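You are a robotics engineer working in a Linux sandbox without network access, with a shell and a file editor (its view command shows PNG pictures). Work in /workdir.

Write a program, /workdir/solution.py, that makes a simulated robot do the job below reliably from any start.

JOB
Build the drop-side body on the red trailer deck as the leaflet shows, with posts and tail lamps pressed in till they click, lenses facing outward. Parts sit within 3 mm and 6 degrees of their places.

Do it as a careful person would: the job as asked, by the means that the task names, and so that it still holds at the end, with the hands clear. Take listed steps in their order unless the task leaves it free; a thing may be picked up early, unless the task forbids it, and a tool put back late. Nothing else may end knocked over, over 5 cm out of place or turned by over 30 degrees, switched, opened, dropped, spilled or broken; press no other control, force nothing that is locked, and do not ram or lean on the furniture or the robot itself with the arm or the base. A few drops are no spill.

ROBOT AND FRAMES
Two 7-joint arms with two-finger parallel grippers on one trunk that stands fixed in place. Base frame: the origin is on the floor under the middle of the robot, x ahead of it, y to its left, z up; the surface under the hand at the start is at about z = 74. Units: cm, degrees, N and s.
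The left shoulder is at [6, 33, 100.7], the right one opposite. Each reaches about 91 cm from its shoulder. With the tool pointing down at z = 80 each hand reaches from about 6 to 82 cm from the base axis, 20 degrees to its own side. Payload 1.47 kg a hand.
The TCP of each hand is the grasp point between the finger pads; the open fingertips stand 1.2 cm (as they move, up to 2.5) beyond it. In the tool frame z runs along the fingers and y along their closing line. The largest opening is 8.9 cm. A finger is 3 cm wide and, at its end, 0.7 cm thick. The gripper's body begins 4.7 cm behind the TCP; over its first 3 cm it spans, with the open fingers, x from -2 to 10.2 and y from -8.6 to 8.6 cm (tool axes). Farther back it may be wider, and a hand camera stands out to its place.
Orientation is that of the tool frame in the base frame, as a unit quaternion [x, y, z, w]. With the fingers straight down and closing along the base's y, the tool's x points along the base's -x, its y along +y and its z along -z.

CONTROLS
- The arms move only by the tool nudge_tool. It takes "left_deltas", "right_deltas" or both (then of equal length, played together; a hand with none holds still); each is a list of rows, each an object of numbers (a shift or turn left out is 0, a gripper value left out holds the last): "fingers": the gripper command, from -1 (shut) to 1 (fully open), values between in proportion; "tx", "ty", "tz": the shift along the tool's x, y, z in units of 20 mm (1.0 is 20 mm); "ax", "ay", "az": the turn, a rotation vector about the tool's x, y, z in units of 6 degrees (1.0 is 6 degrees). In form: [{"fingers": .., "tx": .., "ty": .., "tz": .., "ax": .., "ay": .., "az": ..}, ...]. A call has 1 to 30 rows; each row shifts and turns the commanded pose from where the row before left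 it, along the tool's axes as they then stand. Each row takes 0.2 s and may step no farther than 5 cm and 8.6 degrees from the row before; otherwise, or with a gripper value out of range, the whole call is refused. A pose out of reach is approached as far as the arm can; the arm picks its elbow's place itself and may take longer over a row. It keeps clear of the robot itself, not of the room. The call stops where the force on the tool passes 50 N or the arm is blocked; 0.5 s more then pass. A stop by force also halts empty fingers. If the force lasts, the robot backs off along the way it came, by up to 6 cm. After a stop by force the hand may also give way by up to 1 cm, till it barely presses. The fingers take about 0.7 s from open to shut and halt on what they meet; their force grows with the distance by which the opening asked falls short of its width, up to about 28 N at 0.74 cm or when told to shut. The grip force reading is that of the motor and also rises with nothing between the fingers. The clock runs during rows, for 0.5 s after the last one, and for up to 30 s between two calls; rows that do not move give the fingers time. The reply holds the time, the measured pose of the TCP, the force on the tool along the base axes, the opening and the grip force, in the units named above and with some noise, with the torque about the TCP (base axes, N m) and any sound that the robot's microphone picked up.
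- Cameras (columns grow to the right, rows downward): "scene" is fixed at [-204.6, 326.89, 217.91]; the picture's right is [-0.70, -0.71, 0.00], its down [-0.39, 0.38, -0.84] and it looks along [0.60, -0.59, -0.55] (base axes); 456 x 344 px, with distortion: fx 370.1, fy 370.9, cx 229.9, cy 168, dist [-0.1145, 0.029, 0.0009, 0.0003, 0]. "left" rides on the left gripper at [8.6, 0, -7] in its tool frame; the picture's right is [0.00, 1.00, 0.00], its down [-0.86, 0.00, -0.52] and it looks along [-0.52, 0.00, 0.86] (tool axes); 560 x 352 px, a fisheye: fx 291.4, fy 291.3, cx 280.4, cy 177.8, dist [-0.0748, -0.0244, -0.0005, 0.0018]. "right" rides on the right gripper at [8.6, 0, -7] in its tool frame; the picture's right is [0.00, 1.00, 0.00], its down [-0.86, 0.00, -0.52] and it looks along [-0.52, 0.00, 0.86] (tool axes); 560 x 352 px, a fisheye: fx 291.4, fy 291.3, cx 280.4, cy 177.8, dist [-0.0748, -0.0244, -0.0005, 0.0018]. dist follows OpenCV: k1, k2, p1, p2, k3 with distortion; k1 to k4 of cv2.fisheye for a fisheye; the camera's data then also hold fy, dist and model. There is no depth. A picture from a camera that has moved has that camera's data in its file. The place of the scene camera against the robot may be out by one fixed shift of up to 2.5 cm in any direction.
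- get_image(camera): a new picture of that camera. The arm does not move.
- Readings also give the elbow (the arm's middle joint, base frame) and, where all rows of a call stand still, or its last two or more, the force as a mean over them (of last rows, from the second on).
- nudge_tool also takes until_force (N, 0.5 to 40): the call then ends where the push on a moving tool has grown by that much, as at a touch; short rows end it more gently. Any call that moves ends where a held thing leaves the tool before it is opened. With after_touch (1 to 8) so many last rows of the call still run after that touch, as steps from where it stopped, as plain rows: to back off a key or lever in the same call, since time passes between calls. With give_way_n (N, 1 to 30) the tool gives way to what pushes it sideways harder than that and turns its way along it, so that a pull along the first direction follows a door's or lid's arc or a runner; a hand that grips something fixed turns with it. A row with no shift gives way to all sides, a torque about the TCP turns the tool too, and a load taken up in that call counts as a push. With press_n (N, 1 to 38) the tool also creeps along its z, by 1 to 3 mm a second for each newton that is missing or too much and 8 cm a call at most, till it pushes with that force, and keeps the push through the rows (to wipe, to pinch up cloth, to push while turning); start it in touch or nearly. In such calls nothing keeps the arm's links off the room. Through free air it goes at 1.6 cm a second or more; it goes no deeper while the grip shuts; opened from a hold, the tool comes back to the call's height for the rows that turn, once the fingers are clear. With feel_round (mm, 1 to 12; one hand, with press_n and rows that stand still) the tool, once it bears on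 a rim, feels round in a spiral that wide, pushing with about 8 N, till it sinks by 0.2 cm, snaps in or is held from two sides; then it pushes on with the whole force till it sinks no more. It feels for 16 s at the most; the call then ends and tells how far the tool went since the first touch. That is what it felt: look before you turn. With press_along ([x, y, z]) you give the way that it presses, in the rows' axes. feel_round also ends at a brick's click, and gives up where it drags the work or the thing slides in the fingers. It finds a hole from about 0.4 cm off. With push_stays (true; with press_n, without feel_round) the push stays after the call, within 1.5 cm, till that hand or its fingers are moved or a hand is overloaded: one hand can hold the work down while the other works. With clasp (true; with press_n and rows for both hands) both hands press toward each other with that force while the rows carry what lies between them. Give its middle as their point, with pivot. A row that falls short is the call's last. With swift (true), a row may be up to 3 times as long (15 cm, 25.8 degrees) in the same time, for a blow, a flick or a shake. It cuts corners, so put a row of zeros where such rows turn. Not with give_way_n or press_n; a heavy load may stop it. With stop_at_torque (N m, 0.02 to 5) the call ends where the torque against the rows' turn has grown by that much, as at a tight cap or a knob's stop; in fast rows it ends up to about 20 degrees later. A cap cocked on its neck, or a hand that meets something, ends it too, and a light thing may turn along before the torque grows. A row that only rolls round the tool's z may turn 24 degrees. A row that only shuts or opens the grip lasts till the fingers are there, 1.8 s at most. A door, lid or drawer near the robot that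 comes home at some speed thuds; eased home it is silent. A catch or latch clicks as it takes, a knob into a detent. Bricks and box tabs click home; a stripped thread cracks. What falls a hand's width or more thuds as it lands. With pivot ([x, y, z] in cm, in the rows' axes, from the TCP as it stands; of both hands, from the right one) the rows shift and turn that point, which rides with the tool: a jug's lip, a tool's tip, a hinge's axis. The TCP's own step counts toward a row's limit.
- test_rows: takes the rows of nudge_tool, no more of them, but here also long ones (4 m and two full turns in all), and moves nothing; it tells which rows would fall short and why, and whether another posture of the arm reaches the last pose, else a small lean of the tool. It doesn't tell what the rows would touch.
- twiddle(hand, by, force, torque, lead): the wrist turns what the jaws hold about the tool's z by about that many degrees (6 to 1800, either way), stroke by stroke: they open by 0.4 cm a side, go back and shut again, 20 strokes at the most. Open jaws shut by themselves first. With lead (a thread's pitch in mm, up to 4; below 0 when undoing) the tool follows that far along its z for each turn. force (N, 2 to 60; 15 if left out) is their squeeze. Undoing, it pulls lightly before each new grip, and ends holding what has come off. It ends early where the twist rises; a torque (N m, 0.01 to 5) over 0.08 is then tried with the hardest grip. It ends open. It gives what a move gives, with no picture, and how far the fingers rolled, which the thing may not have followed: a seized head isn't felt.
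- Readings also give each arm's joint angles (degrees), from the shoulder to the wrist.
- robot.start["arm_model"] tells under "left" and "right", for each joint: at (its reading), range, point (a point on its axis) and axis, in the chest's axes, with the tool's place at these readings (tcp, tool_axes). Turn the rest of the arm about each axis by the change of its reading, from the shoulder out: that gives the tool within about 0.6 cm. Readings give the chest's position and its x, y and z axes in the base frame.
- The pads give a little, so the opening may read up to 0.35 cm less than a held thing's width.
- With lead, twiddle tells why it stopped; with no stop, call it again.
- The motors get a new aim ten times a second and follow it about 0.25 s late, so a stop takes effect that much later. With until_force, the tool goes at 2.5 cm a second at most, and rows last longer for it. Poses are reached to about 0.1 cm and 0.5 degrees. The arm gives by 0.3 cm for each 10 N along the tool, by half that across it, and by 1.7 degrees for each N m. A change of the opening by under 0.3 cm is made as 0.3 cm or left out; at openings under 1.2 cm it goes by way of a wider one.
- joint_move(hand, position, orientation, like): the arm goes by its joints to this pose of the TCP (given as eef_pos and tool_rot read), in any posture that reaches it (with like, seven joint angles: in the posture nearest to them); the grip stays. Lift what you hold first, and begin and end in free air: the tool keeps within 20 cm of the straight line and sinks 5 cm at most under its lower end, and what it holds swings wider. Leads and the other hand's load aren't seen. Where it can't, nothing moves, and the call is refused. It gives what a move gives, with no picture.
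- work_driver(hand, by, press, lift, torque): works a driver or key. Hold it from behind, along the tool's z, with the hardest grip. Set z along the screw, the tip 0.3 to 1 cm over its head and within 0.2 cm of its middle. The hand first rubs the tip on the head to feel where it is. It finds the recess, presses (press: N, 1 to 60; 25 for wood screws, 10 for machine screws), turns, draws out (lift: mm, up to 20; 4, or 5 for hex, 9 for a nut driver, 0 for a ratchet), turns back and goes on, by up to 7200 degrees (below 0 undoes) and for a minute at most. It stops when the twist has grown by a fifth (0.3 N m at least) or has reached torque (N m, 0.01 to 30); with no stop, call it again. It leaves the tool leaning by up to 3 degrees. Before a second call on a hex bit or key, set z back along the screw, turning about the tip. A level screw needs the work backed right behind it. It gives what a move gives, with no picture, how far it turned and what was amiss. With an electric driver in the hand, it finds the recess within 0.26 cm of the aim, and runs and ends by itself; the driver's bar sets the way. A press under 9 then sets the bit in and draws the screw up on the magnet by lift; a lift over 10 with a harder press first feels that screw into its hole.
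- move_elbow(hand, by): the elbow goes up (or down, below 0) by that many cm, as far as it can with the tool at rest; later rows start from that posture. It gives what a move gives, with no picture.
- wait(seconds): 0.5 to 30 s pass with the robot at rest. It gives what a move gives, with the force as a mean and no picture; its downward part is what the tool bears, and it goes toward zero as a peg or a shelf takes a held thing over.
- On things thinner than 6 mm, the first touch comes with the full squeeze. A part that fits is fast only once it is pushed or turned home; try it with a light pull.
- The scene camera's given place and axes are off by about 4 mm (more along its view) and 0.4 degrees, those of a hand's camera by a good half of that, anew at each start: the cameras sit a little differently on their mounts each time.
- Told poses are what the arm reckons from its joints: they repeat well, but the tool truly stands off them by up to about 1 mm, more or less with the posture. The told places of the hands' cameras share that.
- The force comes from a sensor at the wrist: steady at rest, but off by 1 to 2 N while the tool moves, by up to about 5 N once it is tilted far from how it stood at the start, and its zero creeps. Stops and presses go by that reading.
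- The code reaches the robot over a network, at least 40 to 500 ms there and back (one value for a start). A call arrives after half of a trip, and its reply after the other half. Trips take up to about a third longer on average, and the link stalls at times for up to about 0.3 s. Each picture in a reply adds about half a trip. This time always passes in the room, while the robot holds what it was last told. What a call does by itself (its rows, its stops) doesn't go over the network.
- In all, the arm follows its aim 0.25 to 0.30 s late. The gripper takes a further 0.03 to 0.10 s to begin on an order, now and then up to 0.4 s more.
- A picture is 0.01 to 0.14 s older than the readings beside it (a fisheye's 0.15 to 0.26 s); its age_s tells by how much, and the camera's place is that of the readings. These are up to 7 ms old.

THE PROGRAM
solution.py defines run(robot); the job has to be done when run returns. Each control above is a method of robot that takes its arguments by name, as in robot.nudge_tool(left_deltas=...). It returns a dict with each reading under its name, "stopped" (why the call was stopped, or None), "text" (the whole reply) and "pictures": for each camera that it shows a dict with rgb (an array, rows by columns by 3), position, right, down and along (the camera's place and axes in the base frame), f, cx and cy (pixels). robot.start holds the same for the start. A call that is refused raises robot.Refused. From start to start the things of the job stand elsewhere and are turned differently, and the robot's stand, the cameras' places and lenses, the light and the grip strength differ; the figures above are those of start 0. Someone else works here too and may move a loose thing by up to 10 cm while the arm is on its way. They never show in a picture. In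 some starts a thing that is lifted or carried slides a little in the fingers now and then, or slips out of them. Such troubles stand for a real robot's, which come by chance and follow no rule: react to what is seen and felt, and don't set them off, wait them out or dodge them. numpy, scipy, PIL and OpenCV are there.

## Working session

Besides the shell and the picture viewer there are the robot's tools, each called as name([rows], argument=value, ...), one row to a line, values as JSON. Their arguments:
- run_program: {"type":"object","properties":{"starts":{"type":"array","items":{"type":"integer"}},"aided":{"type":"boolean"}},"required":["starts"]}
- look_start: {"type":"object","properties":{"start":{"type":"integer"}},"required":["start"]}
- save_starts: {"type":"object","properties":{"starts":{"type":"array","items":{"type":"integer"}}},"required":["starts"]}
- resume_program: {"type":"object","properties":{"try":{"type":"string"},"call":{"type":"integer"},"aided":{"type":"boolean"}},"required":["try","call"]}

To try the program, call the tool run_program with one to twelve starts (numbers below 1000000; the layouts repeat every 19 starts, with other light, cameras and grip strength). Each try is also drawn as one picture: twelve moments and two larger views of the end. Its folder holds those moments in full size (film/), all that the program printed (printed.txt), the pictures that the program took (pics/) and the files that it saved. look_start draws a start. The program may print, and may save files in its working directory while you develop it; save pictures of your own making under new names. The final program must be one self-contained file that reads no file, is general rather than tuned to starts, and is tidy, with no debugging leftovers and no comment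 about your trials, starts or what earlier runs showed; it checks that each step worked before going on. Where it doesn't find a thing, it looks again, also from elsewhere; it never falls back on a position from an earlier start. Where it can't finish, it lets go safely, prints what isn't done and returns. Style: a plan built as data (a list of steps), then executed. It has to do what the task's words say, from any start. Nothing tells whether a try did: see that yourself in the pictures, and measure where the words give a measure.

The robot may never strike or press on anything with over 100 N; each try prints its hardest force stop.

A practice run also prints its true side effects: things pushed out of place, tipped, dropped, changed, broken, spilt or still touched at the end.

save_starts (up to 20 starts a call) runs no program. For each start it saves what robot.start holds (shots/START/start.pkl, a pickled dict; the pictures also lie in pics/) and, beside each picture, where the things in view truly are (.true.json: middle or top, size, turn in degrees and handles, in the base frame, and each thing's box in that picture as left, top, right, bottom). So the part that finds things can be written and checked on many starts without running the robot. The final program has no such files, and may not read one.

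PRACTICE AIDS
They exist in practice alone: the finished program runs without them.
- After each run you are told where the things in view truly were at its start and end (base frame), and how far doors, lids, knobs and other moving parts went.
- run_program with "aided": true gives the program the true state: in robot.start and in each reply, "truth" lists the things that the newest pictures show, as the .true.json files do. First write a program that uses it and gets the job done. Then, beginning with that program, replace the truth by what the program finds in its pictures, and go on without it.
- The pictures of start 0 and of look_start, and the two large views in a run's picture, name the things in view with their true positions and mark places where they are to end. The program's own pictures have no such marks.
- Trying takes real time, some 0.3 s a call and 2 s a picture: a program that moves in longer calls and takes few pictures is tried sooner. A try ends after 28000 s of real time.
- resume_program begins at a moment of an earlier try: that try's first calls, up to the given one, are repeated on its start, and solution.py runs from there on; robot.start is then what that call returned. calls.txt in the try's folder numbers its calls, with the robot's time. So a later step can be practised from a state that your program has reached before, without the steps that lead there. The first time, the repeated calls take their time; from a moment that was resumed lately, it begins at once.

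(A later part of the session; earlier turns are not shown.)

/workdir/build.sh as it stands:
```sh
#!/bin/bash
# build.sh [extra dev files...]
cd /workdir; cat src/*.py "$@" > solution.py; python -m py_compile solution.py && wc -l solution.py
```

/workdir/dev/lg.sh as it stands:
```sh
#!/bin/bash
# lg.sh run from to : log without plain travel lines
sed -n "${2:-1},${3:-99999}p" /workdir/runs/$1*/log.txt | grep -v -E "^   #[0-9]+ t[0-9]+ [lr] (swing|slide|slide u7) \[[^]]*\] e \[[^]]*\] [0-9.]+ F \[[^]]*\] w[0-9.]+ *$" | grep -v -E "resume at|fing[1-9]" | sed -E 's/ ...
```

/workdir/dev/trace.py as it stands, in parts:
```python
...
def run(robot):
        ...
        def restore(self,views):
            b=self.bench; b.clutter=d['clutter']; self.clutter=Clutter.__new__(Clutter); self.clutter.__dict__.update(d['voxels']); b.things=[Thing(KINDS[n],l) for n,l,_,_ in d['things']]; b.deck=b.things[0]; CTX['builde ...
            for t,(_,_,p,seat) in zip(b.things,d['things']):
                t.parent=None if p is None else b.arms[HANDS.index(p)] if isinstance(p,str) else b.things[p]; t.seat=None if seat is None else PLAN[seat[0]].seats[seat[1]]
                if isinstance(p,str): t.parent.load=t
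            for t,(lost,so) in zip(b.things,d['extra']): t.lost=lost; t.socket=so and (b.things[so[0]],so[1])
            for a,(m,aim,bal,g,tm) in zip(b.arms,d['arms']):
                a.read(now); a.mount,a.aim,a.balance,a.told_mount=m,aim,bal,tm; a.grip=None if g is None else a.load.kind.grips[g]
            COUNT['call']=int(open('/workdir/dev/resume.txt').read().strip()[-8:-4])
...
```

```bash
cd /workdir; ls runs/040_start87 | grep -v -E "^(v_|s_)"; for s in 87 95 96 97 98 99; do echo $s snaps $(grep -c -i snap runs/040_start$s/log.txt) $(tail -1 runs/040_start$s/log.txt); done; ls dev/*.py | tr '\n' ' '; df -h /workdir | tail -1
```

```text
calls.txt
film
film.png
log.txt
pics
printed.txt
solution.py
87 snaps 8 END real 1820 cpu 142 mem 342
95 snaps 8 END real 1300 cpu 69 mem 284
96 snaps 8 END real 1249 cpu 75 mem 347
97 snaps 8 END real 1287 cpu 70 mem 314
98 snaps 8 END real 1208 cpu 64 mem 296
99 snaps 8 END real 1242 cpu 85 mem 333
dev/base0.py dev/e1.py dev/e10.py dev/e11.py dev/e12.py dev/e13.py dev/e14.py dev/e15.py dev/e16.py dev/e17.py dev/e18.py dev/e19.py dev/e2.py dev/e20.py dev/e21.py dev/e22.py dev/e23.py dev/e24.py dev/e25.py dev/e26.py dev/e27.py dev/e28.py dev/e29.py dev/e3.py dev/e30.py dev/e31.py dev/e32.py dev/e33.py dev/e34.py dev/e35.py dev/e36.py dev/ed.py dev/ex1.py dev/ex2.py dev/ex3.py dev/ex4.py dev/kin0.py dev/lg.py dev/lib.py dev/lib2.py dev/probe1.py dev/r1.py dev/r2.py dev/r3.py dev/r4.py dev/r5.py dev/r6.py dev/reach.py dev/t1.py dev/t10.py dev/t11.py dev/t2.py dev/t3.py dev/t4.py dev/t5.py dev/t6.py dev/t7.py dev/t8.py dev/t9.py dev/trace.py dev/u1.py dev/u2.py dev/u3.py dev/u4.py dev/und.py dev/x1.py dev/x2.py dev/x3.py dev/xb.py dev/y1.py dev/y10.py dev/y11.py dev/y12.py dev/y13.py dev/y14.py dev/y15.py dev/y16.py dev/y17.py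 dev/y18.py dev/y19.py dev/y2.py dev/y20.py dev/y21.py dev/y22.py dev/y23.py dev/y24.py dev/y25.py dev/y26.py dev/y27.py dev/y28.py dev/y29.py dev/y3.py dev/y30.py dev/y31.py dev/y32.py dev/y33.py dev/y34.py dev/y35.py dev/y36.py dev/y37.py dev/y38.py dev/y39.py dev/y4.py dev/y40.py dev/y41.py dev/y42.py dev/y43.py dev/y44.py dev/y45.py dev/y46.py dev/y47.py dev/y48.py dev/y49.py dev/y5.py dev/y50.py dev/y51.py dev/y52.py dev/y53.py dev/y54.py dev/y55.py dev/y56.py dev/y57.py dev/y58.py dev/y59.py dev/y6.py dev/y60.py dev/y61.py dev/y62.py dev/y63.py dev/y64.py dev/y65.py dev/y66.py dev/y67.py dev/y68.py dev/y69.py dev/y7.py dev/y70.py dev/y71.py dev/y72.py dev/y73.py dev/y8.py dev/y9.py /dev/vda        252G   16G   66G  19% /
```

View /workdir/runs/040_start87/film.png

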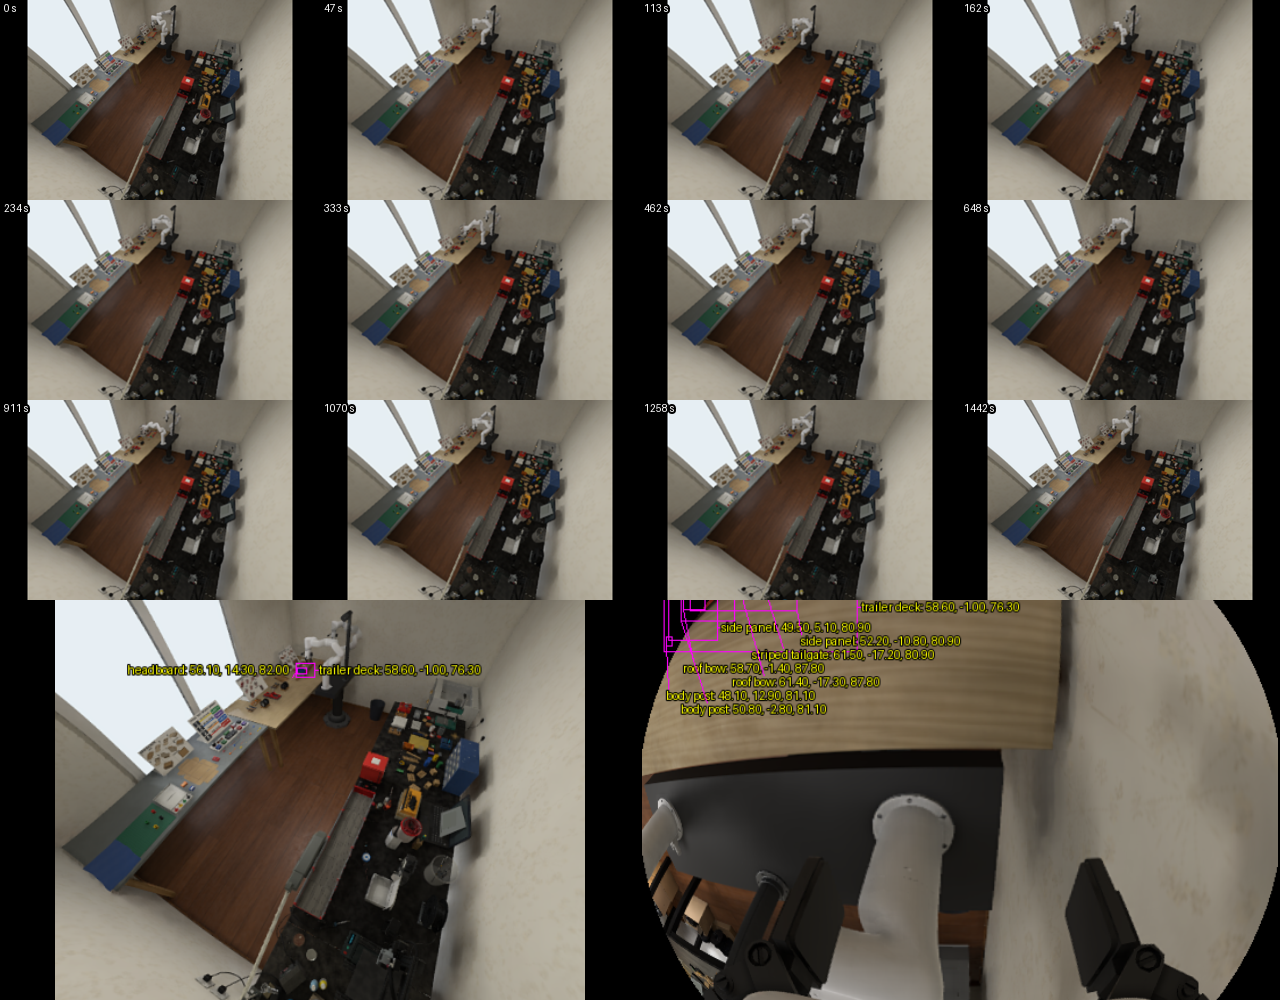

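```bash
cd /workdir && cat runs/040_start87/printed.txt | head; ls runs/040_start87/film | head -30; ls runs/040_start87/pics | tail -5; cat dev/y73.py | head -40
```

```text
Trying again: the toolbox had to be pulled into the open
Trying again: the side panel slipped out of the fingers
Trying again: the side panel had to be pulled into the open
00_0s.png
01_47s.png
02_113s.png
03_162s.png
04_234s.png
05_333s.png
06_462s.png
07_648s.png
08_911s.png
09_1070s.png
10_1258s.png
11_1442s.png
587_left.png
590_right.json
590_right.png
594_left.json
594_left.png
from lib2 import *
B=snap('036_start17',534); b=B.bench
part,moves=B.next_moves(PLAN[1],[]); m=moves[0]; arm=m.arm; arm.opening=m.grip.opening; h=hover(part.T@m.grip.tool)
t=time.time(); w=next(B.pilot.ways(arm,h)); print(time.time()-t,w[0][:3,3],w[1][:3,3],h[:3,3])
room=B.pilot.room_for(arm)
for T in [h]+straight(h,w[1]): print(T[:3,3],'%.2f'%min(room.solids.gaps(arm.body.at(T).points).min(),arm.body.at(T).solids.gaps(room.points).min()))
for T in [h]+straight(h,w[1]): print([arm.body.at(T).touches(room,m) for m in (.5,.25,0)])
for back,pull,rise in sorted(itertools.product((0, 12), (0, 8, 16, 28), (3, 8, 15)), key=sum):
    last,_,ok=B.pilot.aloft(arm,h@shift(z=-back),b.top()+rise,pull)
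    print(back,pull,rise,last[:3,3],ok,'%.2f'%min(min(room.solids.gaps(arm.body.at(T).points).min(),arm.body.at(T).solids.gaps(room.points).min()) for T in straight(h,last)))
```

```bash
cd /workdir && grep -n -E "resume at|^TAKE|^SEAT|TROUBLE|FIND|FOUND|INSPECT" runs/039_start87/log.txt | sed -n '/TROUBLE the roof bow slipped/,$p' | head -50
```

```text
677:  TROUBLE the roof bow slipped out of the fingers
679:== resume at 440
680:  FIND AGAIN roof bow
697:  FOUND [59.57 -13.00 81.76] up [0.32 0.95 -0.02] NoneType truth None
698:== resume at 454
699:TAKE roof bow left lean 1 at [60.42 -16.91 81.83] real 1490
724:TAKE roof bow right lean 42 at [42.86 4.32 86.03] real 1526
736:SEAT roof bow right lean 0 at [55.83 14.29 83.65] real 1540
765:INSPECT
852:== resume at 524
853:  FIND AGAIN roof bow
871:  FOUND [67.68 10.54 80.18] up [-0.29 -0.32 0.90] NoneType truth None
872:== resume at 539
873:  FIND AGAIN roof bow
887:  FOUND [58.73 -1.90 87.95] up [0.00 -0.11 0.99] NoneType truth None
888:== resume at 550
889:TAKE roof bow right lean 7 at [58.65 -1.45 83.98] real 1704
897:SEAT roof bow right lean 0 at [58.82 -1.52 83.69] real 1716
917:INSPECT
956:== resume at 577
957:TAKE roof bow left lean 22 at [66.05 9.94 76.58] real 1753
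967:SEAT roof bow left lean 30 at [61.65 -17.28 83.71] real 1765
974:  TROUBLE there is no clear way for the right hand
990:== resume at 597
991:TAKE ridge pole left lean 20 at [75.14 -4.83 77.40] real 1796
1008:SEAT ridge pole left lean 0 at [58.80 -1.58 91.08] real 1811
1032:INSPECT
1097:== resume at 639
1098:  FIND AGAIN roof bow
1132:  FOUND [92.68 17.50 85.90] up [-0.62 0.70 -0.36] NoneType truth None
1133:== resume at 668
1140:  TROUBLE the roof bow had to be pulled into the open
1141:== resume at 673
1142:  FIND AGAIN roof bow
1198:  FOUND [91.40 3.98 89.71] up [0.79 0.28 -0.54] NoneType truth None
1199:== resume at 721
1200:TAKE roof bow right lean 87 at [94.08 1.94 91.87] real 2119
1208:  TROUBLE the roof bow was not where it had been
1209:== resume at 727
1210:  FIND AGAIN roof bow
1292:  FOUND [90.94 9.42 79.26] up [0.56 -0.82 0.13] NoneType truth None
1293:== resume at 799
```

```bash
cd /workdir && sed -i 's/t.lost=lost; t.socket=so and (b.things\[so\[0\]\],so\[1\])/t.lost=lost; t.socket=so and (b.things[so[0]],so[1]); t.strayed=lost or (t.kind is BOW and t.parent is None)/' dev/trace.py && ./build.sh dev/trace.py && echo /workdir/runs/039_start87/s_0524.pkl > dev/resume.txt; sed -n '520,527p' runs/039_start87/calls.txt | cut -c1-150
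```

```text
2813 solution.py
520 1344.4 s nudge_tool
521 1344.8 s get_image
522 1346.8 s nudge_tool
523 1349.4 s joint_move
524 1352.1 s joint_move
525 1352.6 s get_image
526 1356.1 s joint_move
527 1356.6 s get_image
```

resume_program(try="039_start87", call=524)

```text
start 87: the program ran to its end; ended at 1883 s after 205 calls; force stops 0; side effects: none; picture: runs/041_start87/film.png
truly, at the start (base frame, cm): trailer deck middle [58.7, -1.0, 76.3], turned -80.0 degrees; side panel middle [70.1, 37.6, 77.1], turned -110.0 degrees; side panel middle [73.2, 36.4, 77.1], turned -110.0 degrees; side panel middle [76.3, 35.3, 77.1], turned -110.0 degrees; side panel middle [79.4, 34.1, 77.1], turned -110.0 degrees; striped tailgate middle [82.5, 33.0, 77.1], turned -110.0 degrees; headboard middle [85.6, 31.9, 78.2], turned -110.0 degrees; roof bow middle [45.9, -35.2, 79.0], turned -97.0 degrees; roof bow middle [49.9, -35.7, 79.0], turned -97.0 degrees; roof bow middle [53.8, -36.1, 79.0], turned -97.0 degrees; ridge pole middle [75.3, -4.8, 77.4], turned -88.0 degrees; model toolbox middle [55.1, 48.7, 75.5], turned 128.0 degrees; model fire extinguisher middle [33.7, 22.6, 76.1], turned -175.0 degrees; body post middle [68.3, -35.3, 78.5], turned -83.0 degrees; body post middle [73.1, -34.7, 78.5], turned -83.0 degrees; body post middle [68.9, -40.0, 78.5], turned -83.0 degrees
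truly, at the end (base frame, cm): trailer deck middle [58.6, -1.0, 76.3], turned -80.0 degrees; side panel middle [49.4, 5.0, 80.9], turned 100.0 degrees; side panel middle [65.2, 7.8, 80.9], turned -80.0 degrees; side panel middle [52.2, -10.7, 80.9], turned 100.0 degrees; side panel middle [68.0, -7.9, 80.9], turned 100.0 degrees; striped tailgate middle [61.6, -17.2, 80.9], turned -170.0 degrees; headboard middle [55.9, 14.2, 82.0], turned -170.0 degrees; roof bow middle [58.8, -1.5, 87.8], turned 10.0 degrees; roof bow middle [56.0, 14.3, 87.8], turned 10.0 degrees; roof bow middle [61.6, -17.3, 87.8], turned -170.0 degrees; ridge pole middle [58.8, -1.5, 91.2], turned 100.0 degrees; model toolbox middle [52.8, 17.8, 79.3], turned 100.0 degrees; model fire extinguisher middle [59.7, 19.0, 79.9], turned -171.0 degrees; body post middle [48.0, 12.9, 81.1], turned -170.0 degrees; body post middle [69.4, -15.8, 81.1], turned -80.0 degrees; body post middle [50.9, -2.9, 81.1], turned -80.0 degrees
The roof bow has come loose.
Trying again: the ridge pole does not sit right
```

```bash
cd /workdir; dev/lg.sh 041_start87 | cut -c1-170 | grep -v -E "look|inspect (side|head|tail|ext|tool|fire)" | head -150
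```

```text
 FIND AGAIN roof bow
 search 0.55 0.42 0.26 [58. 4.8 81.2]
 search 0.55 0.25 0.22 [67.7 10.6 80.2]
 FOUND [67.66 10.55 80.19] up [0.29 0.31 0.90] NoneType truth None
 FIND AGAIN roof bow
 search 0.73 0.73 0.73 [58.7 -1.9 88.1]
 search 0.75 0.75 0.75 [58.7 -1.9 88. ]
 FOUND [58.74 -1.93 87.95] up [0.00 0.11 0.99] NoneType truth None
INSPECT
 fit deck [-0.02 -0.01 -0.00 0.01 -0.01 0.03] 0.82 712
 fit side panel [-0.02 -0.03 0.01 0.12 -0.00 -0.08] 0.96 73
 fit side panel [0.00 0.04 -0.01 1.25 0.01 0.01] 0.88 60
 fit side panel [-0.00 -0.03 0.00 0.05 0.01 0.05] 0.90 40
 fit deck [-0.19 0.07 -0.02 -0.01 -0.00 -0.02] 0.82 779
 fit side panel [-0.01 0.02 0.01 -0.04 -0.00 0.01] 0.93 72
 fit tailgate [-0.01 -0.01 -0.00 -0.06 -0.01 0.16] 0.92 35
 fit headboard [-0.01 -0.03 -0.02 0.92 0.09 -0.36] 0.76 64
 fit roof bow [0.10 -0.13 0.03 0.45 -0.06 0.12] 0.76 95
 inspect roof bow 0.76 95 [0.10 -0.10 0.03 0.45 -0.06 0.12]
 fit toolbox [0.00 0.07 0.01 -0.04 -0.02 0.10] 0.57 10
 fit fire extinguisher [0.01 -0.00 -0.00 -0.01 0.01 0.00] 0.28 8
 fit fire extinguisher [-0.00 0.00 0.00 -0.00 -0.00 -0.00] 0.53 1
 fit deck [0.19 -0.08 0.02 0.03 0.00 0.01] 0.79 744
 fit fire extinguisher [-0.01 0.07 0.00 -0.03 0.01 -0.00] 1.00 9
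TAKE roof bow left lean 6 at [58.67 -1.51 83.98] real 898
 fit roof bow [0.23 -0.05 0.00 -0.00 -0.00 -0.18] 0.94 145
 #565 l fing0.0 [59.04 -2.42 92.32] e [-0.01 0.02 0.07] 0.2 F [ 1. 2. -1.] w0.99 
 #566 l slide u9 [59.00 -2.46 95.25] e [-0.05 -0.02 -0.00] 0.2 F [ 1. 1. -1.] w0.99 
SEAT roof bow left lean 0 at [58.81 -1.54 83.67] real 909
 fit deck [-0.06 -0.03 0.02 0.01 0.01 -0.02] 0.74 1030
 fit load [0.00 -0.00 0.05 0.01 -0.23 -0.00] 0.00 0
 fit deck [-0.06 -0.02 0.02 -0.26 -0.08 -0.05] 0.77 455
 fit roof bow [-0.09 0.00 0.23 0.05 0.11 -0.03] 0.76 102
 SIDE [-0.08 0.13 -0.22] 0.2 
 #573 l slide u5 [58.83 -1.56 92.34] e [0.01 -0.02 0.58] 0.2 F [ 1. 1. -0.] w0.99 UF 
 inserted True [0.01 -0.02 -0.02]
 fit deck [0.01 0.02 -0.00 0.04 0.01 -0.03] 0.82 1110
 fit roof bow [0.00 0.00 0.13 0.00 0.41 -0.20] 0.96 163
 misfit 0.13 0.5
INSPECT
 fit deck [0.06 -0.02 -0.01 0.02 -0.01 0.07] 0.83 779
 fit side panel [0.01 -0.04 0.01 0.06 -0.00 -0.08] 0.97 71
 fit side panel [-0.00 0.03 -0.01 1.23 -0.01 0.07] 0.87 59
 fit side panel [-0.01 -0.03 0.00 0.05 0.02 0.01] 0.90 43
 fit deck [-0.20 0.08 -0.01 -0.01 0.00 -0.04] 0.82 826
 fit side panel [-0.05 0.03 0.01 -0.05 -0.02 0.07] 0.97 71
 fit tailgate [-0.00 -0.00 -0.00 -0.04 0.00 0.17] 0.90 35
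 fit headboard [-0.01 -0.04 -0.01 0.82 0.08 -0.33] 0.73 62
 fit roof bow [0.11 -0.13 0.03 0.55 -0.05 0.01] 0.79 91
 inspect roof bow 0.79 91 [0.11 -0.09 0.03 0.55 -0.05 0.01]
 fit roof bow [0.10 -0.11 0.03 0.00 -0.16 -0.07] 0.94 76
 inspect roof bow 0.94 76 [0.12 -0.11 0.03 0.00 -0.16 -0.07]
 fit toolbox [0.02 0.07 0.00 -0.02 -0.00 0.11] 0.64 10
 fit fire extinguisher [0.01 -0.00 -0.00 0.00 0.01 -0.00] 0.16 7
 fit fire extinguisher [-0.00 0.00 0.00 -0.01 -0.00 -0.00] 0.53 1
 fit deck [0.17 -0.05 0.03 0.00 -0.00 0.02] 0.81 837
 fit fire extinguisher [0.02 0.07 0.00 -0.04 0.07 -0.00] 0.97 9
TAKE roof bow left lean 22 at [66.05 9.99 76.57] real 945
 fit roof bow [0.02 -0.01 0.00 -0.00 0.00 0.17] 0.91 90
 #593 l fing0.0 [69.60 11.19 84.42] e [-0.02 -0.01 -0.04] 0.3 F [ 1. 2. -1.] w0.99 
 #594 l slide u9 [69.66 11.22 87.48] e [0.04 0.02 0.02] 0.3 F [ 1. 1. -1.] w0.99 
SEAT roof bow left lean 30 at [61.64 -17.25 83.70] real 957
 fit deck [-0.02 -0.05 -0.01 0.00 -0.00 -0.03] 0.72 604
 fit load [-0.00 -0.00 0.01 0.02 0.17 -0.02] 0.00 0
 TROUBLE there is no clear way for the right hand
 fit deck [-0.10 0.15 -0.08 -0.10 -0.01 0.02] 0.70 429
 fit roof bow [-0.20 0.00 0.05 0.04 0.95 -0.01] 0.66 82
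 SIDE [-0.10 0.10 -0.12] 1.0 
 #603 l slide u5 [61.73 -17.26 92.46] e [-0.07 0.02 0.53] 0.3 F [ 1. 1. -0.] w0.99 UF 
 inserted True [-0.07 0.02 -0.07]
 fit deck [0.02 0.02 -0.01 0.01 -0.00 -0.00] 0.73 860
 fit roof bow [0.02 0.01 0.21 0.40 -0.21 -0.11] 0.99 153
 misfit 0.21 0.5
INSPECT
 fit deck [-0.03 -0.01 -0.00 0.01 -0.01 0.03] 0.77 815
 fit side panel [0.00 -0.03 0.01 0.07 -0.01 0.03] 0.95 73
 fit side panel [-0.00 0.03 -0.01 1.23 0.00 0.01] 0.89 66
 fit side panel [-0.00 -0.03 0.01 0.05 -0.00 0.05] 0.92 43
 fit deck [-0.14 0.05 0.00 0.01 0.01 -0.01] 0.76 854
 fit side panel [-0.00 0.02 0.01 -0.03 -0.00 0.01] 0.95 71
 fit tailgate [-0.00 0.01 -0.00 -0.05 0.04 0.24] 0.87 33
 fit headboard [-0.03 -0.07 -0.03 0.94 0.08 -0.14] 0.71 68
 fit roof bow [0.12 0.07 0.02 -0.04 -0.15 0.07] 0.18 102
 inspect roof bow 0.18 102 [0.13 0.06 0.02 -0.04 -0.15 0.07]
 fit roof bow [-0.09 -0.19 -0.11 0.33 0.32 -0.72] 0.38 97
 inspect roof bow 0.38 97 [-0.11 -0.17 -0.11 0.33 0.32 -0.72]
 fit deck [0.18 -0.05 0.02 -0.01 -0.01 -0.02] 0.79 640
 fit roof bow [-0.01 0.12 0.00 -0.34 0.01 -0.02] 0.27 45
 inspect roof bow 0.27 45 [-0.01 0.09 0.00 -0.34 0.01 -0.02]
 fit deck [-0.06 0.06 0.01 -0.00 -0.00 0.03] 0.67 546
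 fit roof bow [0.01 -0.01 -0.00 0.02 -0.03 -0.03] 0.04 84
 inspect roof bow 0.04 84 [0.01 -0.01 -0.00 0.02 -0.03 -0.03]
 fit deck [0.01 -0.01 -0.02 -0.00 -0.01 -0.06] 0.70 639
 fit roof bow [0.00 0.17 0.01 -0.30 0.09 -0.01] 0.27 77
 inspect roof bow 0.27 77 [-0.01 0.15 0.01 -0.30 0.09 -0.01]
 fit deck [0.03 0.02 0.00 -0.02 -0.00 0.05] 0.77 717
 fit roof bow [-0.00 -0.00 -0.00 -0.23 -0.02 -0.11] 0.19 72
 inspect roof bow 0.19 72 [-0.00 -0.02 -0.00 -0.23 -0.02 -0.11]
 fit roof bow [-0.15 0.00 0.01 -0.13 0.14 -0.20] 0.91 47
 inspect roof bow 0.91 47 [-0.16 -0.01 0.01 -0.13 0.14 -0.20]
 fit roof bow [-0.11 -0.07 0.01 -0.17 -0.09 -0.14] 0.94 75
 inspect roof bow 0.94 75 [-0.10 -0.08 0.01 -0.17 -0.09 -0.14]
 fit toolbox [-0.04 -0.06 -0.00 0.05 0.00 0.00] 0.59 27
 fit fire extinguisher [-0.00 -0.00 0.00 0.00 -0.01 0.00] 0.13 5
 fit fire extinguisher [0.01 0.00 0.00 -0.00 0.00 -0.00] 0.08 4
 fit fire extinguisher [0.00 0.01 0.00 -0.00 0.00 0.00] 0.29 5
 fit deck [0.01 -0.04 0.02 -0.00 -0.00 -0.03] 0.70 759
 fit fire extinguisher [-0.03 -0.01 0.00 0.00 -0.01 0.00] 0.35 10
 fit deck [0.01 0.07 0.02 0.00 0.00 0.06] 0.75 578
 fit fire extinguisher [0.02 0.02 0.00 -0.01 0.02 0.00] 0.81 7
 FIND AGAIN roof bow
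 search 0.67 0.32 0.29 [56. 16.6 85.1]
 search 0.66 0.65 0.65 [56. 16.6 85. ]
 FOUND [56.01 16.63 85.04] up [-0.33 -0.12 0.94] NoneType truth None
INSPECT
 fit deck [-0.04 -0.12 -0.02 -0.00 -0.00 0.01] 0.86 747
 fit side panel [0.01 -0.01 0.01 0.47 -0.00 -0.11] 0.97 105
 fit side panel [0.00 0.02 -0.01 1.21 -0.01 0.01] 0.89 66
 fit side panel [0.00 -0.02 0.01 0.04 0.00 0.04] 0.91 42
 fit deck [-0.17 0.09 -0.01 0.01 0.00 -0.04] 0.84 760
 fit side panel [-0.01 0.02 0.01 -0.03 -0.00 0.01] 0.96 71
 fit tailgate [-0.00 0.01 -0.00 -0.06 0.04 0.23] 0.89 33
 fit headboard [-0.04 -0.12 -0.03 0.96 0.06 -0.08] 0.73 66
 fit roof bow [-0.00 -0.02 -0.00 -0.17 0.01 -0.14] 0.93 43
 inspect roof bow 0.93 43 [-0.00 -0.03 -0.00 -0.17 0.01 -0.14]
 fit roof bow [0.07 -0.12 0.02 -0.11 -0.07 -0.12] 0.93 73
 inspect roof bow 0.93 73 [0.07 -0.13 0.02 -0.11 -0.07 -0.12]
 fit toolbox [0.03 0.07 0.00 0.00 0.03 0.07] 0.77 13
 fit fire extinguisher [0.06 0.15 0.02 -0.10 0.09 -0.00] 0.77 18
TAKE roof bow left lean 20 at [55.00 15.67 81.29] real 1117
 fit roof bow [0.13 0.04 0.00 -0.00 -0.00 -0.04] 0.88 138
 #650 l fing0.0 [57.23 17.75 89.13] e [0.01 0.04 0.04] 0.3 F [ 1. 2. -1.] w0.99 
 #651 l slide u9 [57.19 17.73 92.08] e [-0.03 0.02 -0.01] 0.3 F [ 1. 1. -2.] w0.99 
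SEAT roof bow left lean 0 at [55.79 14.29 83.72] real 1140
 fit deck [0.15 -0.02 0.01 -0.02 0.01 0.05] 0.74 756
 fit load [0.00 -0.00 -0.02 -0.00 -0.54 0.02] 0.00 0
 fit deck [-0.05 0.01 0.03 0.09 0.05 -0.21] 0.69 450
 fit roof bow [-0.20 0.00 0.10 0.01 0.50 -0.03] 0.71 113
 SIDE [-0.26 0.14 -0.12] 0.5 
 #660 l slide u5 [56.20 14.32 92.08] e [0.07 0.02 0.49] 0.1 F [ 1. 1. -1.] w0.99 UF 
 inserted True [0.07 0.02 -0.11]
 fit deck [0.02 -0.04 -0.00 0.04 0.00 -0.09] 0.87 950
 fit roof bow [0.02 -0.03 0.12 -0.31 -0.42 -0.12] 0.97 100
 misfit 0.12 0.5
INSPECT
 fit deck [0.04 -0.04 -0.03 0.02 0.00 0.04] 0.84 810
 fit side panel [0.00 -0.04 0.02 0.06 -0.00 0.00] 0.96 70
 fit side panel [0.00 0.03 -0.01 1.22 -0.00 0.01] 0.87 66
 fit side panel [-0.00 -0.02 0.00 0.04 0.01 0.09] 0.91 42
 fit deck [-0.19 0.06 -0.02 0.00 0.00 -0.06] 0.82 853
```

run_program(starts=[100,101,102,103,104,105,106,107])

```text
start 100: the program ran to its end; ended at 1122 s after 466 calls; force stops 0; side effects: none; picture: runs/042_start100/film.png
truly, at the start (base frame, cm): trailer deck middle [44.6, -22.2, 76.3], turned -2.0 degrees; side panel middle [67.1, 20.8, 77.1], turned -107.0 degrees; side panel middle [70.2, 19.9, 77.1], turned -107.0 degrees; side panel middle [73.4, 18.9, 77.1], turned -107.0 degrees; side panel middle [76.5, 18.0, 77.1], turned -107.0 degrees; striped tailgate middle [79.7, 17.0, 77.1], turned -107.0 degrees; headboard middle [82.9, 16.1, 78.2], turned -107.0 degrees; roof bow middle [42.9, -46.9, 79.0], turned -91.0 degrees; roof bow middle [46.9, -47.0, 79.0], turned -91.0 degrees; roof bow middle [50.9, -47.1, 79.0], turned -91.0 degrees; ridge pole middle [75.4, -18.0, 77.4], turned -90.0 degrees; model toolbox middle [67.4, -6.1, 75.5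], turned -162.0 degrees; model fire extinguisher middle [57.3, 23.7, 76.1], turned -2.0 degrees; body post middle [68.4, -41.1, 78.5], turned -99.0 degrees; body post middle [73.1, -41.8, 78.5], turned -99.0 degrees; body post middle [67.6, -45.8, 78.5], turned -99.0 degrees
truly, at the end (base frame, cm): trailer deck middle [44.6, -22.2, 76.3], turned -2.0 degrees; side panel middle [37.4, -14.0, 80.9], turned 178.0 degrees; side panel middle [53.4, -14.5, 80.9], turned -2.0 degrees; side panel middle [36.9, -30.0, 80.9], turned -2.0 degrees; side panel middle [52.9, -30.4, 80.9], turned -2.0 degrees; striped tailgate middle [61.1, -22.6, 80.9], turned -92.0 degrees; headboard middle [29.2, -21.8, 82.0], turned 88.0 degrees; roof bow middle [45.1, -22.2, 87.8], turned -92.0 degrees; roof bow middle [61.1, -22.7, 87.8], turned 88.0 degrees; roof bow middle [29.1, -21.8, 87.8], turned 88.0 degrees; ridge pole middle [45.2, -22.3, 91.2], turned 178.0 degrees; model toolbox middle [25.1, -24.1, 79.3], turned -1.0 degrees; model fire extinguisher middle [25.3, -17.1, 79.9], turned -44.0 degrees; body post middle [60.9, -30.6, 81.1], turned 178.0 degrees; body post middle [28.9, -29.7, 81.1], turned 178.0 degrees; body post middle [45.4, -14.2, 81.1], turned 88.0 degrees

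start 101: the program ran to its end; ended at 982 s after 461 calls; force stops 0; side effects: none; picture: runs/042_start101/film.png
truly, at the start (base frame, cm): trailer deck middle [64.7, -1.1, 76.3], turned -96.0 degrees; side panel middle [66.2, 33.0, 77.1], turned -95.0 degrees; side panel middle [69.5, 32.7, 77.1], turned -95.0 degrees; side panel middle [72.8, 32.4, 77.1], turned -95.0 degrees; side panel middle [76.1, 32.1, 77.1], turned -95.0 degrees; striped tailgate middle [79.3, 31.8, 77.1], turned -95.0 degrees; headboard middle [82.6, 31.5, 78.2], turned -95.0 degrees; roof bow middle [51.6, -37.8, 79.0], turned -89.0 degrees; roof bow middle [55.6, -37.7, 79.0], turned -89.0 degrees; roof bow middle [59.6, -37.6, 79.0], turned -89.0 degrees; ridge pole middle [79.1, 2.5, 77.4], turned -90.0 degrees; model toolbox middle [48.5, 30.0, 75.5], turned -148.0 degrees; model fire extinguisher middle [59.0, 41.5, 76.1], turned 138.0 degrees; body post middle [72.5, -35.8, 78.5], turned -80.0 degrees; body post middle [77.3, -35.0, 78.5], turned -80.0 degrees; body post middle [73.4, -40.5, 78.5], turned -80.0 degrees
truly, at the end (base frame, cm): trailer deck middle [64.6, -1.1, 76.3], turned -96.0 degrees; side panel middle [57.5, 7.2, 80.9], turned -96.0 degrees; side panel middle [55.8, -8.8, 80.9], turned -96.0 degrees; side panel middle [73.3, 5.4, 80.9], turned 84.0 degrees; side panel middle [71.7, -10.4, 80.9], turned 84.0 degrees; striped tailgate middle [62.9, -17.6, 80.9], turned 174.0 degrees; headboard middle [66.3, 14.3, 82.0], turned 174.0 degrees; roof bow middle [62.9, -17.5, 87.8], turned -6.0 degrees; roof bow middle [64.6, -1.6, 87.8], turned 174.0 degrees; roof bow middle [66.3, 14.2, 87.8], turned -6.0 degrees; ridge pole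 middle [64.7, -1.7, 91.2], turned 84.0 degrees; model toolbox middle [64.2, 18.5, 79.3], turned 84.0 degrees; model fire extinguisher middle [71.2, 17.7, 79.9], turned -18.0 degrees; body post middle [56.6, -0.8, 81.1], turned 84.0 degrees; body post middle [70.8, -18.4, 81.1], turned -6.0 degrees; body post middle [54.9, -16.7, 81.1], turned 83.0 degrees

start 102: the program ran to its end; ended at 961 s after 466 calls; force stops 0; side effects: none; picture: runs/042_start102/film.png
truly, at the start (base frame, cm): trailer deck middle [46.0, -5.8, 76.3], turned -176.0 degrees; side panel middle [60.6, 28.2, 77.1], turned -92.0 degrees; side panel middle [63.9, 28.1, 77.1], turned -92.0 degrees; side panel middle [67.2, 28.0, 77.1], turned -92.0 degrees; side panel middle [70.5, 27.9, 77.1], turned -92.0 degrees; striped tailgate middle [73.8, 27.8, 77.1], turned -92.0 degrees; headboard middle [77.1, 27.7, 78.2], turned -92.0 degrees; roof bow middle [42.1, -40.4, 79.0], turned -91.0 degrees; roof bow middle [46.1, -40.5, 79.0], turned -91.0 degrees; roof bow middle [50.1, -40.6, 79.0], turned -91.0 degrees; ridge pole middle [73.2, -10.2, 77.4], turned -95.0 degrees; model toolbox middle [55.2, 44.5, 75.5], turned -143.0 degrees; model fire extinguisher middle [78.6, 15.2, 76.1], turned -33.0 degrees; body post middle [68.8, -40.1, 78.5], turned -68.0 degrees; body post middle [73.3, -38.3, 78.5], turned -68.0 degrees; body post middle [75.1, -42.7, 78.5], turned -68.0 degrees
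truly, at the end (base frame, cm): trailer deck middle [46.0, -5.8, 76.3], turned -176.0 degrees; side panel middle [52.9, 2.6, 80.9], turned -176.0 degrees; side panel middle [53.9, -13.3, 80.9], turned -176.0 degrees; side panel middle [37.0, 1.7, 80.9], turned -177.0 degrees; side panel middle [38.0, -14.3, 80.9], turned -177.0 degrees; striped tailgate middle [29.6, -6.9, 80.9], turned 94.0 degrees; headboard middle [61.5, -4.8, 82.0], turned -87.0 degrees; roof bow middle [61.5, -4.8, 87.8], turned 93.0 degrees; roof bow middle [45.5, -5.8, 87.8], turned -87.0 degrees; roof bow middle [29.6, -6.7, 87.8], turned -86.0 degrees; ridge pole middle [45.6, -5.8, 91.2], turned -176.0 degrees; model toolbox middle [65.3, -2.1, 79.3], turned 4.0 degrees; model fire extinguisher middle [65.7, -9.1, 79.9], turned -90.0 degrees; body post middle [61.0, 3.2, 81.1], turned 93.0 degrees; body post middle [46.0, -13.8, 81.1], turned 94.0 degrees; body post middle [62.0, -12.8, 81.1], turned 94.0 degrees
Trying again: the pole rest was not where it had been

start 103: the program ran to its end; ended at 979 s after 420 calls; force stops 0; side effects: none; picture: runs/042_start103/film.png
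truly, at the start (base frame, cm): trailer deck middle [47.0, -7.8, 76.3], turned 7.0 degrees; side panel middle [60.7, 28.8, 77.1], turned -85.0 degrees; side panel middle [64.0, 29.1, 77.1], turned -85.0 degrees; side panel middle [67.2, 29.4, 77.1], turned -85.0 degrees; side panel middle [70.5, 29.7, 77.1], turned -85.0 degrees; striped tailgate middle [73.8, 30.0, 77.1], turned -85.0 degrees; headboard middle [77.1, 30.3, 78.2], turned -85.0 degrees; roof bow middle [41.4, -36.9, 79.0], turned -114.0 degrees; roof bow middle [45.1, -38.5, 79.0], turned -114.0 degrees; roof bow middle [48.8, -40.1, 79.0], turned -114.0 degrees; ridge pole middle [73.7, -9.2, 77.4], turned -94.0 degrees; model toolbox middle [35.0, 30.2, 75.5], turned -95.0 degrees; model fire extinguisher middle [73.6, 12.0, 76.1], turned 119.0 degrees; body post middle [66.7, -32.9, 78.5], turned -80.0 degrees; body post middle [71.4, -32.1, 78.5], turned -80.0 degrees; body post middle [67.5, -37.7, 78.5], turned -80.0 degrees
truly, at the end (base frame, cm): trailer deck middle [46.9, -7.7, 76.3], turned 6.0 degrees; side panel middle [40.4, -16.5, 80.9], turned 7.0 degrees; side panel middle [38.6, -0.7, 80.9], turned -174.0 degrees; side panel middle [54.5, 1.2, 80.9], turned -174.0 degrees; side panel middle [56.3, -14.7, 80.9], turned -173.0 degrees; striped tailgate middle [63.3, -5.9, 80.9], turned 97.0 degrees; headboard middle [31.5, -9.5, 82.0], turned -83.0 degrees; roof bow middle [31.5, -9.4, 87.8], turned -84.0 degrees; roof bow middle [47.4, -7.6, 87.8], turned 97.0 degrees; roof bow middle [63.3, -5.8, 87.8], turned -83.0 degrees; ridge pole middle [47.4, -7.5, 91.2], turned 6.0 degrees; model toolbox middle [27.8, -12.4, 79.3], turned -173.0 degrees; model fire extinguisher middle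 [27.0, -5.4, 79.9], turned -176.0 degrees; body post middle [30.6, -1.5, 81.1], turned -84.0 degrees; body post middle [64.2, -13.8, 81.1], turned -83.0 degrees; body post middle [48.3, -15.6, 81.1], turned -83.0 degrees

start 104: the program ran to its end; ended at 922 s after 447 calls; force stops 0; side effects: none; picture: runs/042_start104/film.png
truly, at the start (base frame, cm): trailer deck middle [42.4, -16.0, 76.3], turned -132.0 degrees; side panel middle [63.6, 19.1, 77.1], turned -92.0 degrees; side panel middle [66.9, 19.0, 77.1], turned -92.0 degrees; side panel middle [70.2, 18.9, 77.1], turned -92.0 degrees; side panel middle [73.5, 18.8, 77.1], turned -92.0 degrees; striped tailgate middle [76.8, 18.7, 77.1], turned -92.0 degrees; headboard middle [80.1, 18.6, 78.2], turned -92.0 degrees; roof bow middle [48.1, -50.0, 79.0], turned -121.0 degrees; roof bow middle [51.6, -52.1, 79.0], turned -121.0 degrees; roof bow middle [55.0, -54.2, 79.0], turned -121.0 degrees; ridge pole middle [73.8, -24.4, 77.4], turned -99.0 degrees; model toolbox middle [78.2, 0.7, 75.5], turned -59.0 degrees; model fire extinguisher middle [60.7, 32.8, 76.1], turned -48.0 degrees; body post middle [72.1, -48.8, 78.5], turned -122.0 degrees; body post middle [76.1, -51.3, 78.5], turned -122.0 degrees; body post middle [69.5, -52.9, 78.5], turned -122.0 degrees
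truly, at the end (base frame, cm): trailer deck middle [42.4, -16.0, 76.3], turned -132.0 degrees; side panel middle [41.3, -5.0, 80.9], turned 48.0 degrees; side panel middle [30.7, -17.0, 80.9], turned -132.0 degrees; side panel middle [53.3, -15.6, 80.9], turned -132.0 degrees; side panel middle [42.8, -27.6, 80.9], turned -132.0 degrees; striped tailgate middle [31.4, -28.3, 80.9], turned -42.0 degrees; headboard middle [52.7, -4.3, 82.0], turned -42.0 degrees; roof bow middle [52.7, -4.4, 87.8], turned 139.0 degrees; roof bow middle [42.0, -16.4, 87.8], turned -42.0 degrees; roof bow middle [31.4, -28.4, 87.8], turned -42.0 degrees; ridge pole middle [42.0, -16.5, 91.2], turned 48.0 degrees; model toolbox middle [53.4, 0.3, 79.3], turned 48.0 degrees; model fire extinguisher middle [58.7, -4.3, 79.9], turned -89.0 degrees; body post middle [48.0, -21.6, 81.1], turned -42.0 degrees; body post middle [25.5, -23.0, 81.1], turned 48.0 degrees; body post middle [58.6, -9.7, 81.1], turned -131.0 degrees

start 105: the program ran to its end; ended at 1175 s after 474 calls; force stops 0; side effects: none; picture: runs/042_start105/film.png
truly, at the start (base frame, cm): trailer deck middle [59.9, -14.8, 76.3], turned -89.0 degrees; side panel middle [62.4, 18.8, 77.1], turned -65.0 degrees; side panel middle [65.4, 20.2, 77.1], turned -65.0 degrees; side panel middle [68.4, 21.6, 77.1], turned -65.0 degrees; side panel middle [71.4, 22.9, 77.1], turned -65.0 degrees; striped tailgate middle [74.4, 24.3, 77.1], turned -65.0 degrees; headboard middle [77.4, 25.7, 78.2], turned -65.0 degrees; roof bow middle [48.7, -48.8, 79.0], turned -120.0 degrees; roof bow middle [52.1, -50.8, 79.0], turned -120.0 degrees; roof bow middle [55.6, -52.8, 79.0], turned -120.0 degrees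; ridge pole middle [75.8, -19.6, 77.4], turned -87.0 degrees; model toolbox middle [44.7, 12.9, 75.5], turned 58.0 degrees; model fire extinguisher middle [74.4, 2.0, 76.1], turned -42.0 degrees; body post middle [69.2, -46.6, 78.5], turned -85.0 degrees; body post middle [74.0, -46.2, 78.5], turned -85.0 degrees; body post middle [69.6, -51.4, 78.5], turned -85.0 degrees
truly, at the end (base frame, cm): trailer deck middle [59.9, -14.8, 76.3], turned -88.0 degrees; side panel middle [51.6, -7.6, 80.9], turned -89.0 degrees; side panel middle [52.1, -23.5, 80.9], turned 92.0 degrees; side panel middle [67.6, -7.1, 80.9], turned -88.0 degrees; side panel middle [68.1, -23.2, 80.9], turned -89.0 degrees; striped tailgate middle [60.4, -31.3, 80.9], turned 1.0 degrees; headboard middle [59.4, 0.7, 82.0], turned 1.0 degrees; roof bow middle [59.5, 0.7, 87.8], turned 1.0 degrees; roof bow middle [59.9, -15.3, 87.8], turned -179.0 degrees; roof bow middle [60.4, -31.3, 87.8], turned -179.0 degrees; ridge pole middle [60.0, -15.2, 91.2], turned 91.0 degrees; model toolbox middle [56.8, 4.6, 79.3], turned 92.0 degrees; model fire extinguisher middle [63.9, 4.8, 79.9], turned 48.0 degrees; body post middle [51.5, 0.4, 81.1], turned -89.0 degrees; body post middle [67.5, 0.9, 81.1], turned 92.0 degrees; body post middle [51.9, -15.6, 81.1], turned -89.0 degrees
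Trying again: the side panel slipped out of the fingers

start 106: the program ran to its end; ended at 1078 s after 460 calls; force stops 0; side effects: none; picture: runs/042_start106/film.png
truly, at the start (base frame, cm): trailer deck middle [58.7, -1.0, 76.3], turned -80.0 degrees; side panel middle [70.1, 37.6, 77.1], turned -110.0 degrees; side panel middle [73.2, 36.4, 77.1], turned -110.0 degrees; side panel middle [76.3, 35.3, 77.1], turned -110.0 degrees; side panel middle [79.4, 34.1, 77.1], turned -110.0 degrees; striped tailgate middle [82.5, 33.0, 77.1], turned -110.0 degrees; headboard middle [85.6, 31.9, 78.2], turned -110.0 degrees; roof bow middle [45.9, -35.2, 79.0], turned -97.0 degrees; roof bow middle [49.9, -35.7, 79.0], turned -97.0 degrees; roof bow middle [53.8, -36.1, 79.0], turned -97.0 degrees; ridge pole middle [75.3, -4.8, 77.4], turned -88.0 degrees; model toolbox middle [55.1, 48.7, 75.5], turned 128.0 degrees; model fire extinguisher middle [33.7, 22.6, 76.1], turned -175.0 degrees; body post middle [68.3, -35.3, 78.5], turned -83.0 degrees; body post middle [73.1, -34.7, 78.5], turned -83.0 degrees; body post middle [68.9, -40.0, 78.5], turned -83.0 degrees
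truly, at the end (base frame, cm): trailer deck middle [58.5, -1.0, 76.3], turned -81.0 degrees; side panel middle [49.5, 5.2, 80.9], turned 99.0 degrees; side panel middle [65.3, 7.6, 80.9], turned -81.0 degrees; side panel middle [51.9, -10.5, 80.9], turned 99.0 degrees; side panel middle [67.7, -8.1, 80.9], turned 99.0 degrees; striped tailgate middle [61.0, -17.3, 80.9], turned -171.0 degrees; headboard middle [56.1, 14.3, 82.0], turned 9.0 degrees; roof bow middle [58.5, -1.4, 87.8], turned 9.0 degrees; roof bow middle [60.9, -17.3, 87.8], turned -171.0 degrees; roof bow middle [56.2, 14.4, 87.8], turned -171.0 degrees; ridge pole middle [58.5, -1.4, 91.2], turned -82.0 degrees; model toolbox middle [53.1, 17.9, 79.3], turned 99.0 degrees; model fire extinguisher middle [59.9, 19.0, 79.9], turned 104.0 degrees; body post middle [48.2, 13.1, 81.1], turned -81.0 degrees; body post middle [68.9, -16.1, 81.1], turned -81.0 degrees; body post middle [50.6, -2.7, 81.1], turned -81.0 degrees
Trying again: the side panel does not sit right

start 107: the program ran to its end; ended at 973 s after 470 calls; force stops 0; side effects: none; picture: runs/042_start107/film.png
truly, at the start (base frame, cm): trailer deck middle [44.7, -7.3, 76.3], turned 32.0 degrees; side panel middle [63.9, 29.8, 77.1], turned -97.0 degrees; side panel middle [67.2, 29.4, 77.1], turned -97.0 degrees; side panel middle [70.4, 29.0, 77.1], turned -97.0 degrees; side panel middle [73.7, 28.6, 77.1], turned -97.0 degrees; striped tailgate middle [77.0, 28.2, 77.1], turned -97.0 degrees; headboard middle [80.3, 27.8, 78.2], turned -97.0 degrees; roof bow middle [49.8, -41.0, 79.0], turned -108.0 degrees; roof bow middle [53.6, -42.2, 79.0], turned -108.0 degrees; roof bow middle [57.4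, -43.4, 79.0], turned -108.0 degrees; ridge pole middle [74.8, -6.9, 77.4], turned -97.0 degrees; model toolbox middle [54.1, 44.5, 75.5], turned -169.0 degrees; model fire extinguisher middle [88.3, 27.4, 76.1], turned -99.0 degrees; body post middle [68.6, -30.9, 78.5], turned -92.0 degrees; body post middle [73.4, -31.0, 78.5], turned -92.0 degrees; body post middle [68.5, -35.7, 78.5], turned -92.0 degrees
truly, at the end (base frame, cm): trailer deck middle [44.7, -7.3, 76.3], turned 32.0 degrees; side panel middle [42.5, -18.1, 80.9], turned -149.0 degrees; side panel middle [34.1, -4.5, 80.9], turned 32.0 degrees; side panel middle [56.2, -9.7, 80.9], turned 31.0 degrees; side panel middle [47.8, 4.0, 80.9], turned 31.0 degrees; striped tailgate middle [58.8, 1.4, 80.9], turned 122.0 degrees; headboard middle [31.6, -15.5, 82.0], turned 122.0 degrees; roof bow middle [45.1, -7.1, 87.8], turned 122.0 degrees; roof bow middle [58.8, 1.4, 87.8], turned -58.0 degrees; roof bow middle [31.4, -15.4, 87.8], turned -58.0 degrees; ridge pole middle [45.1, -7.1, 91.2], turned -148.0 degrees; model toolbox middle [29.4, -19.6, 79.3], turned -149.0 degrees; model fire extinguisher middle [25.8, -13.7, 79.9], turned 112.0 degrees; body post middle [62.9, -5.5, 81.1], turned 122.0 degrees; body post middle [35.7, -22.3, 81.1], turned -59.0 degrees; body post middle [40.9, -0.3, 81.1], turned 122.0 degrees
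```

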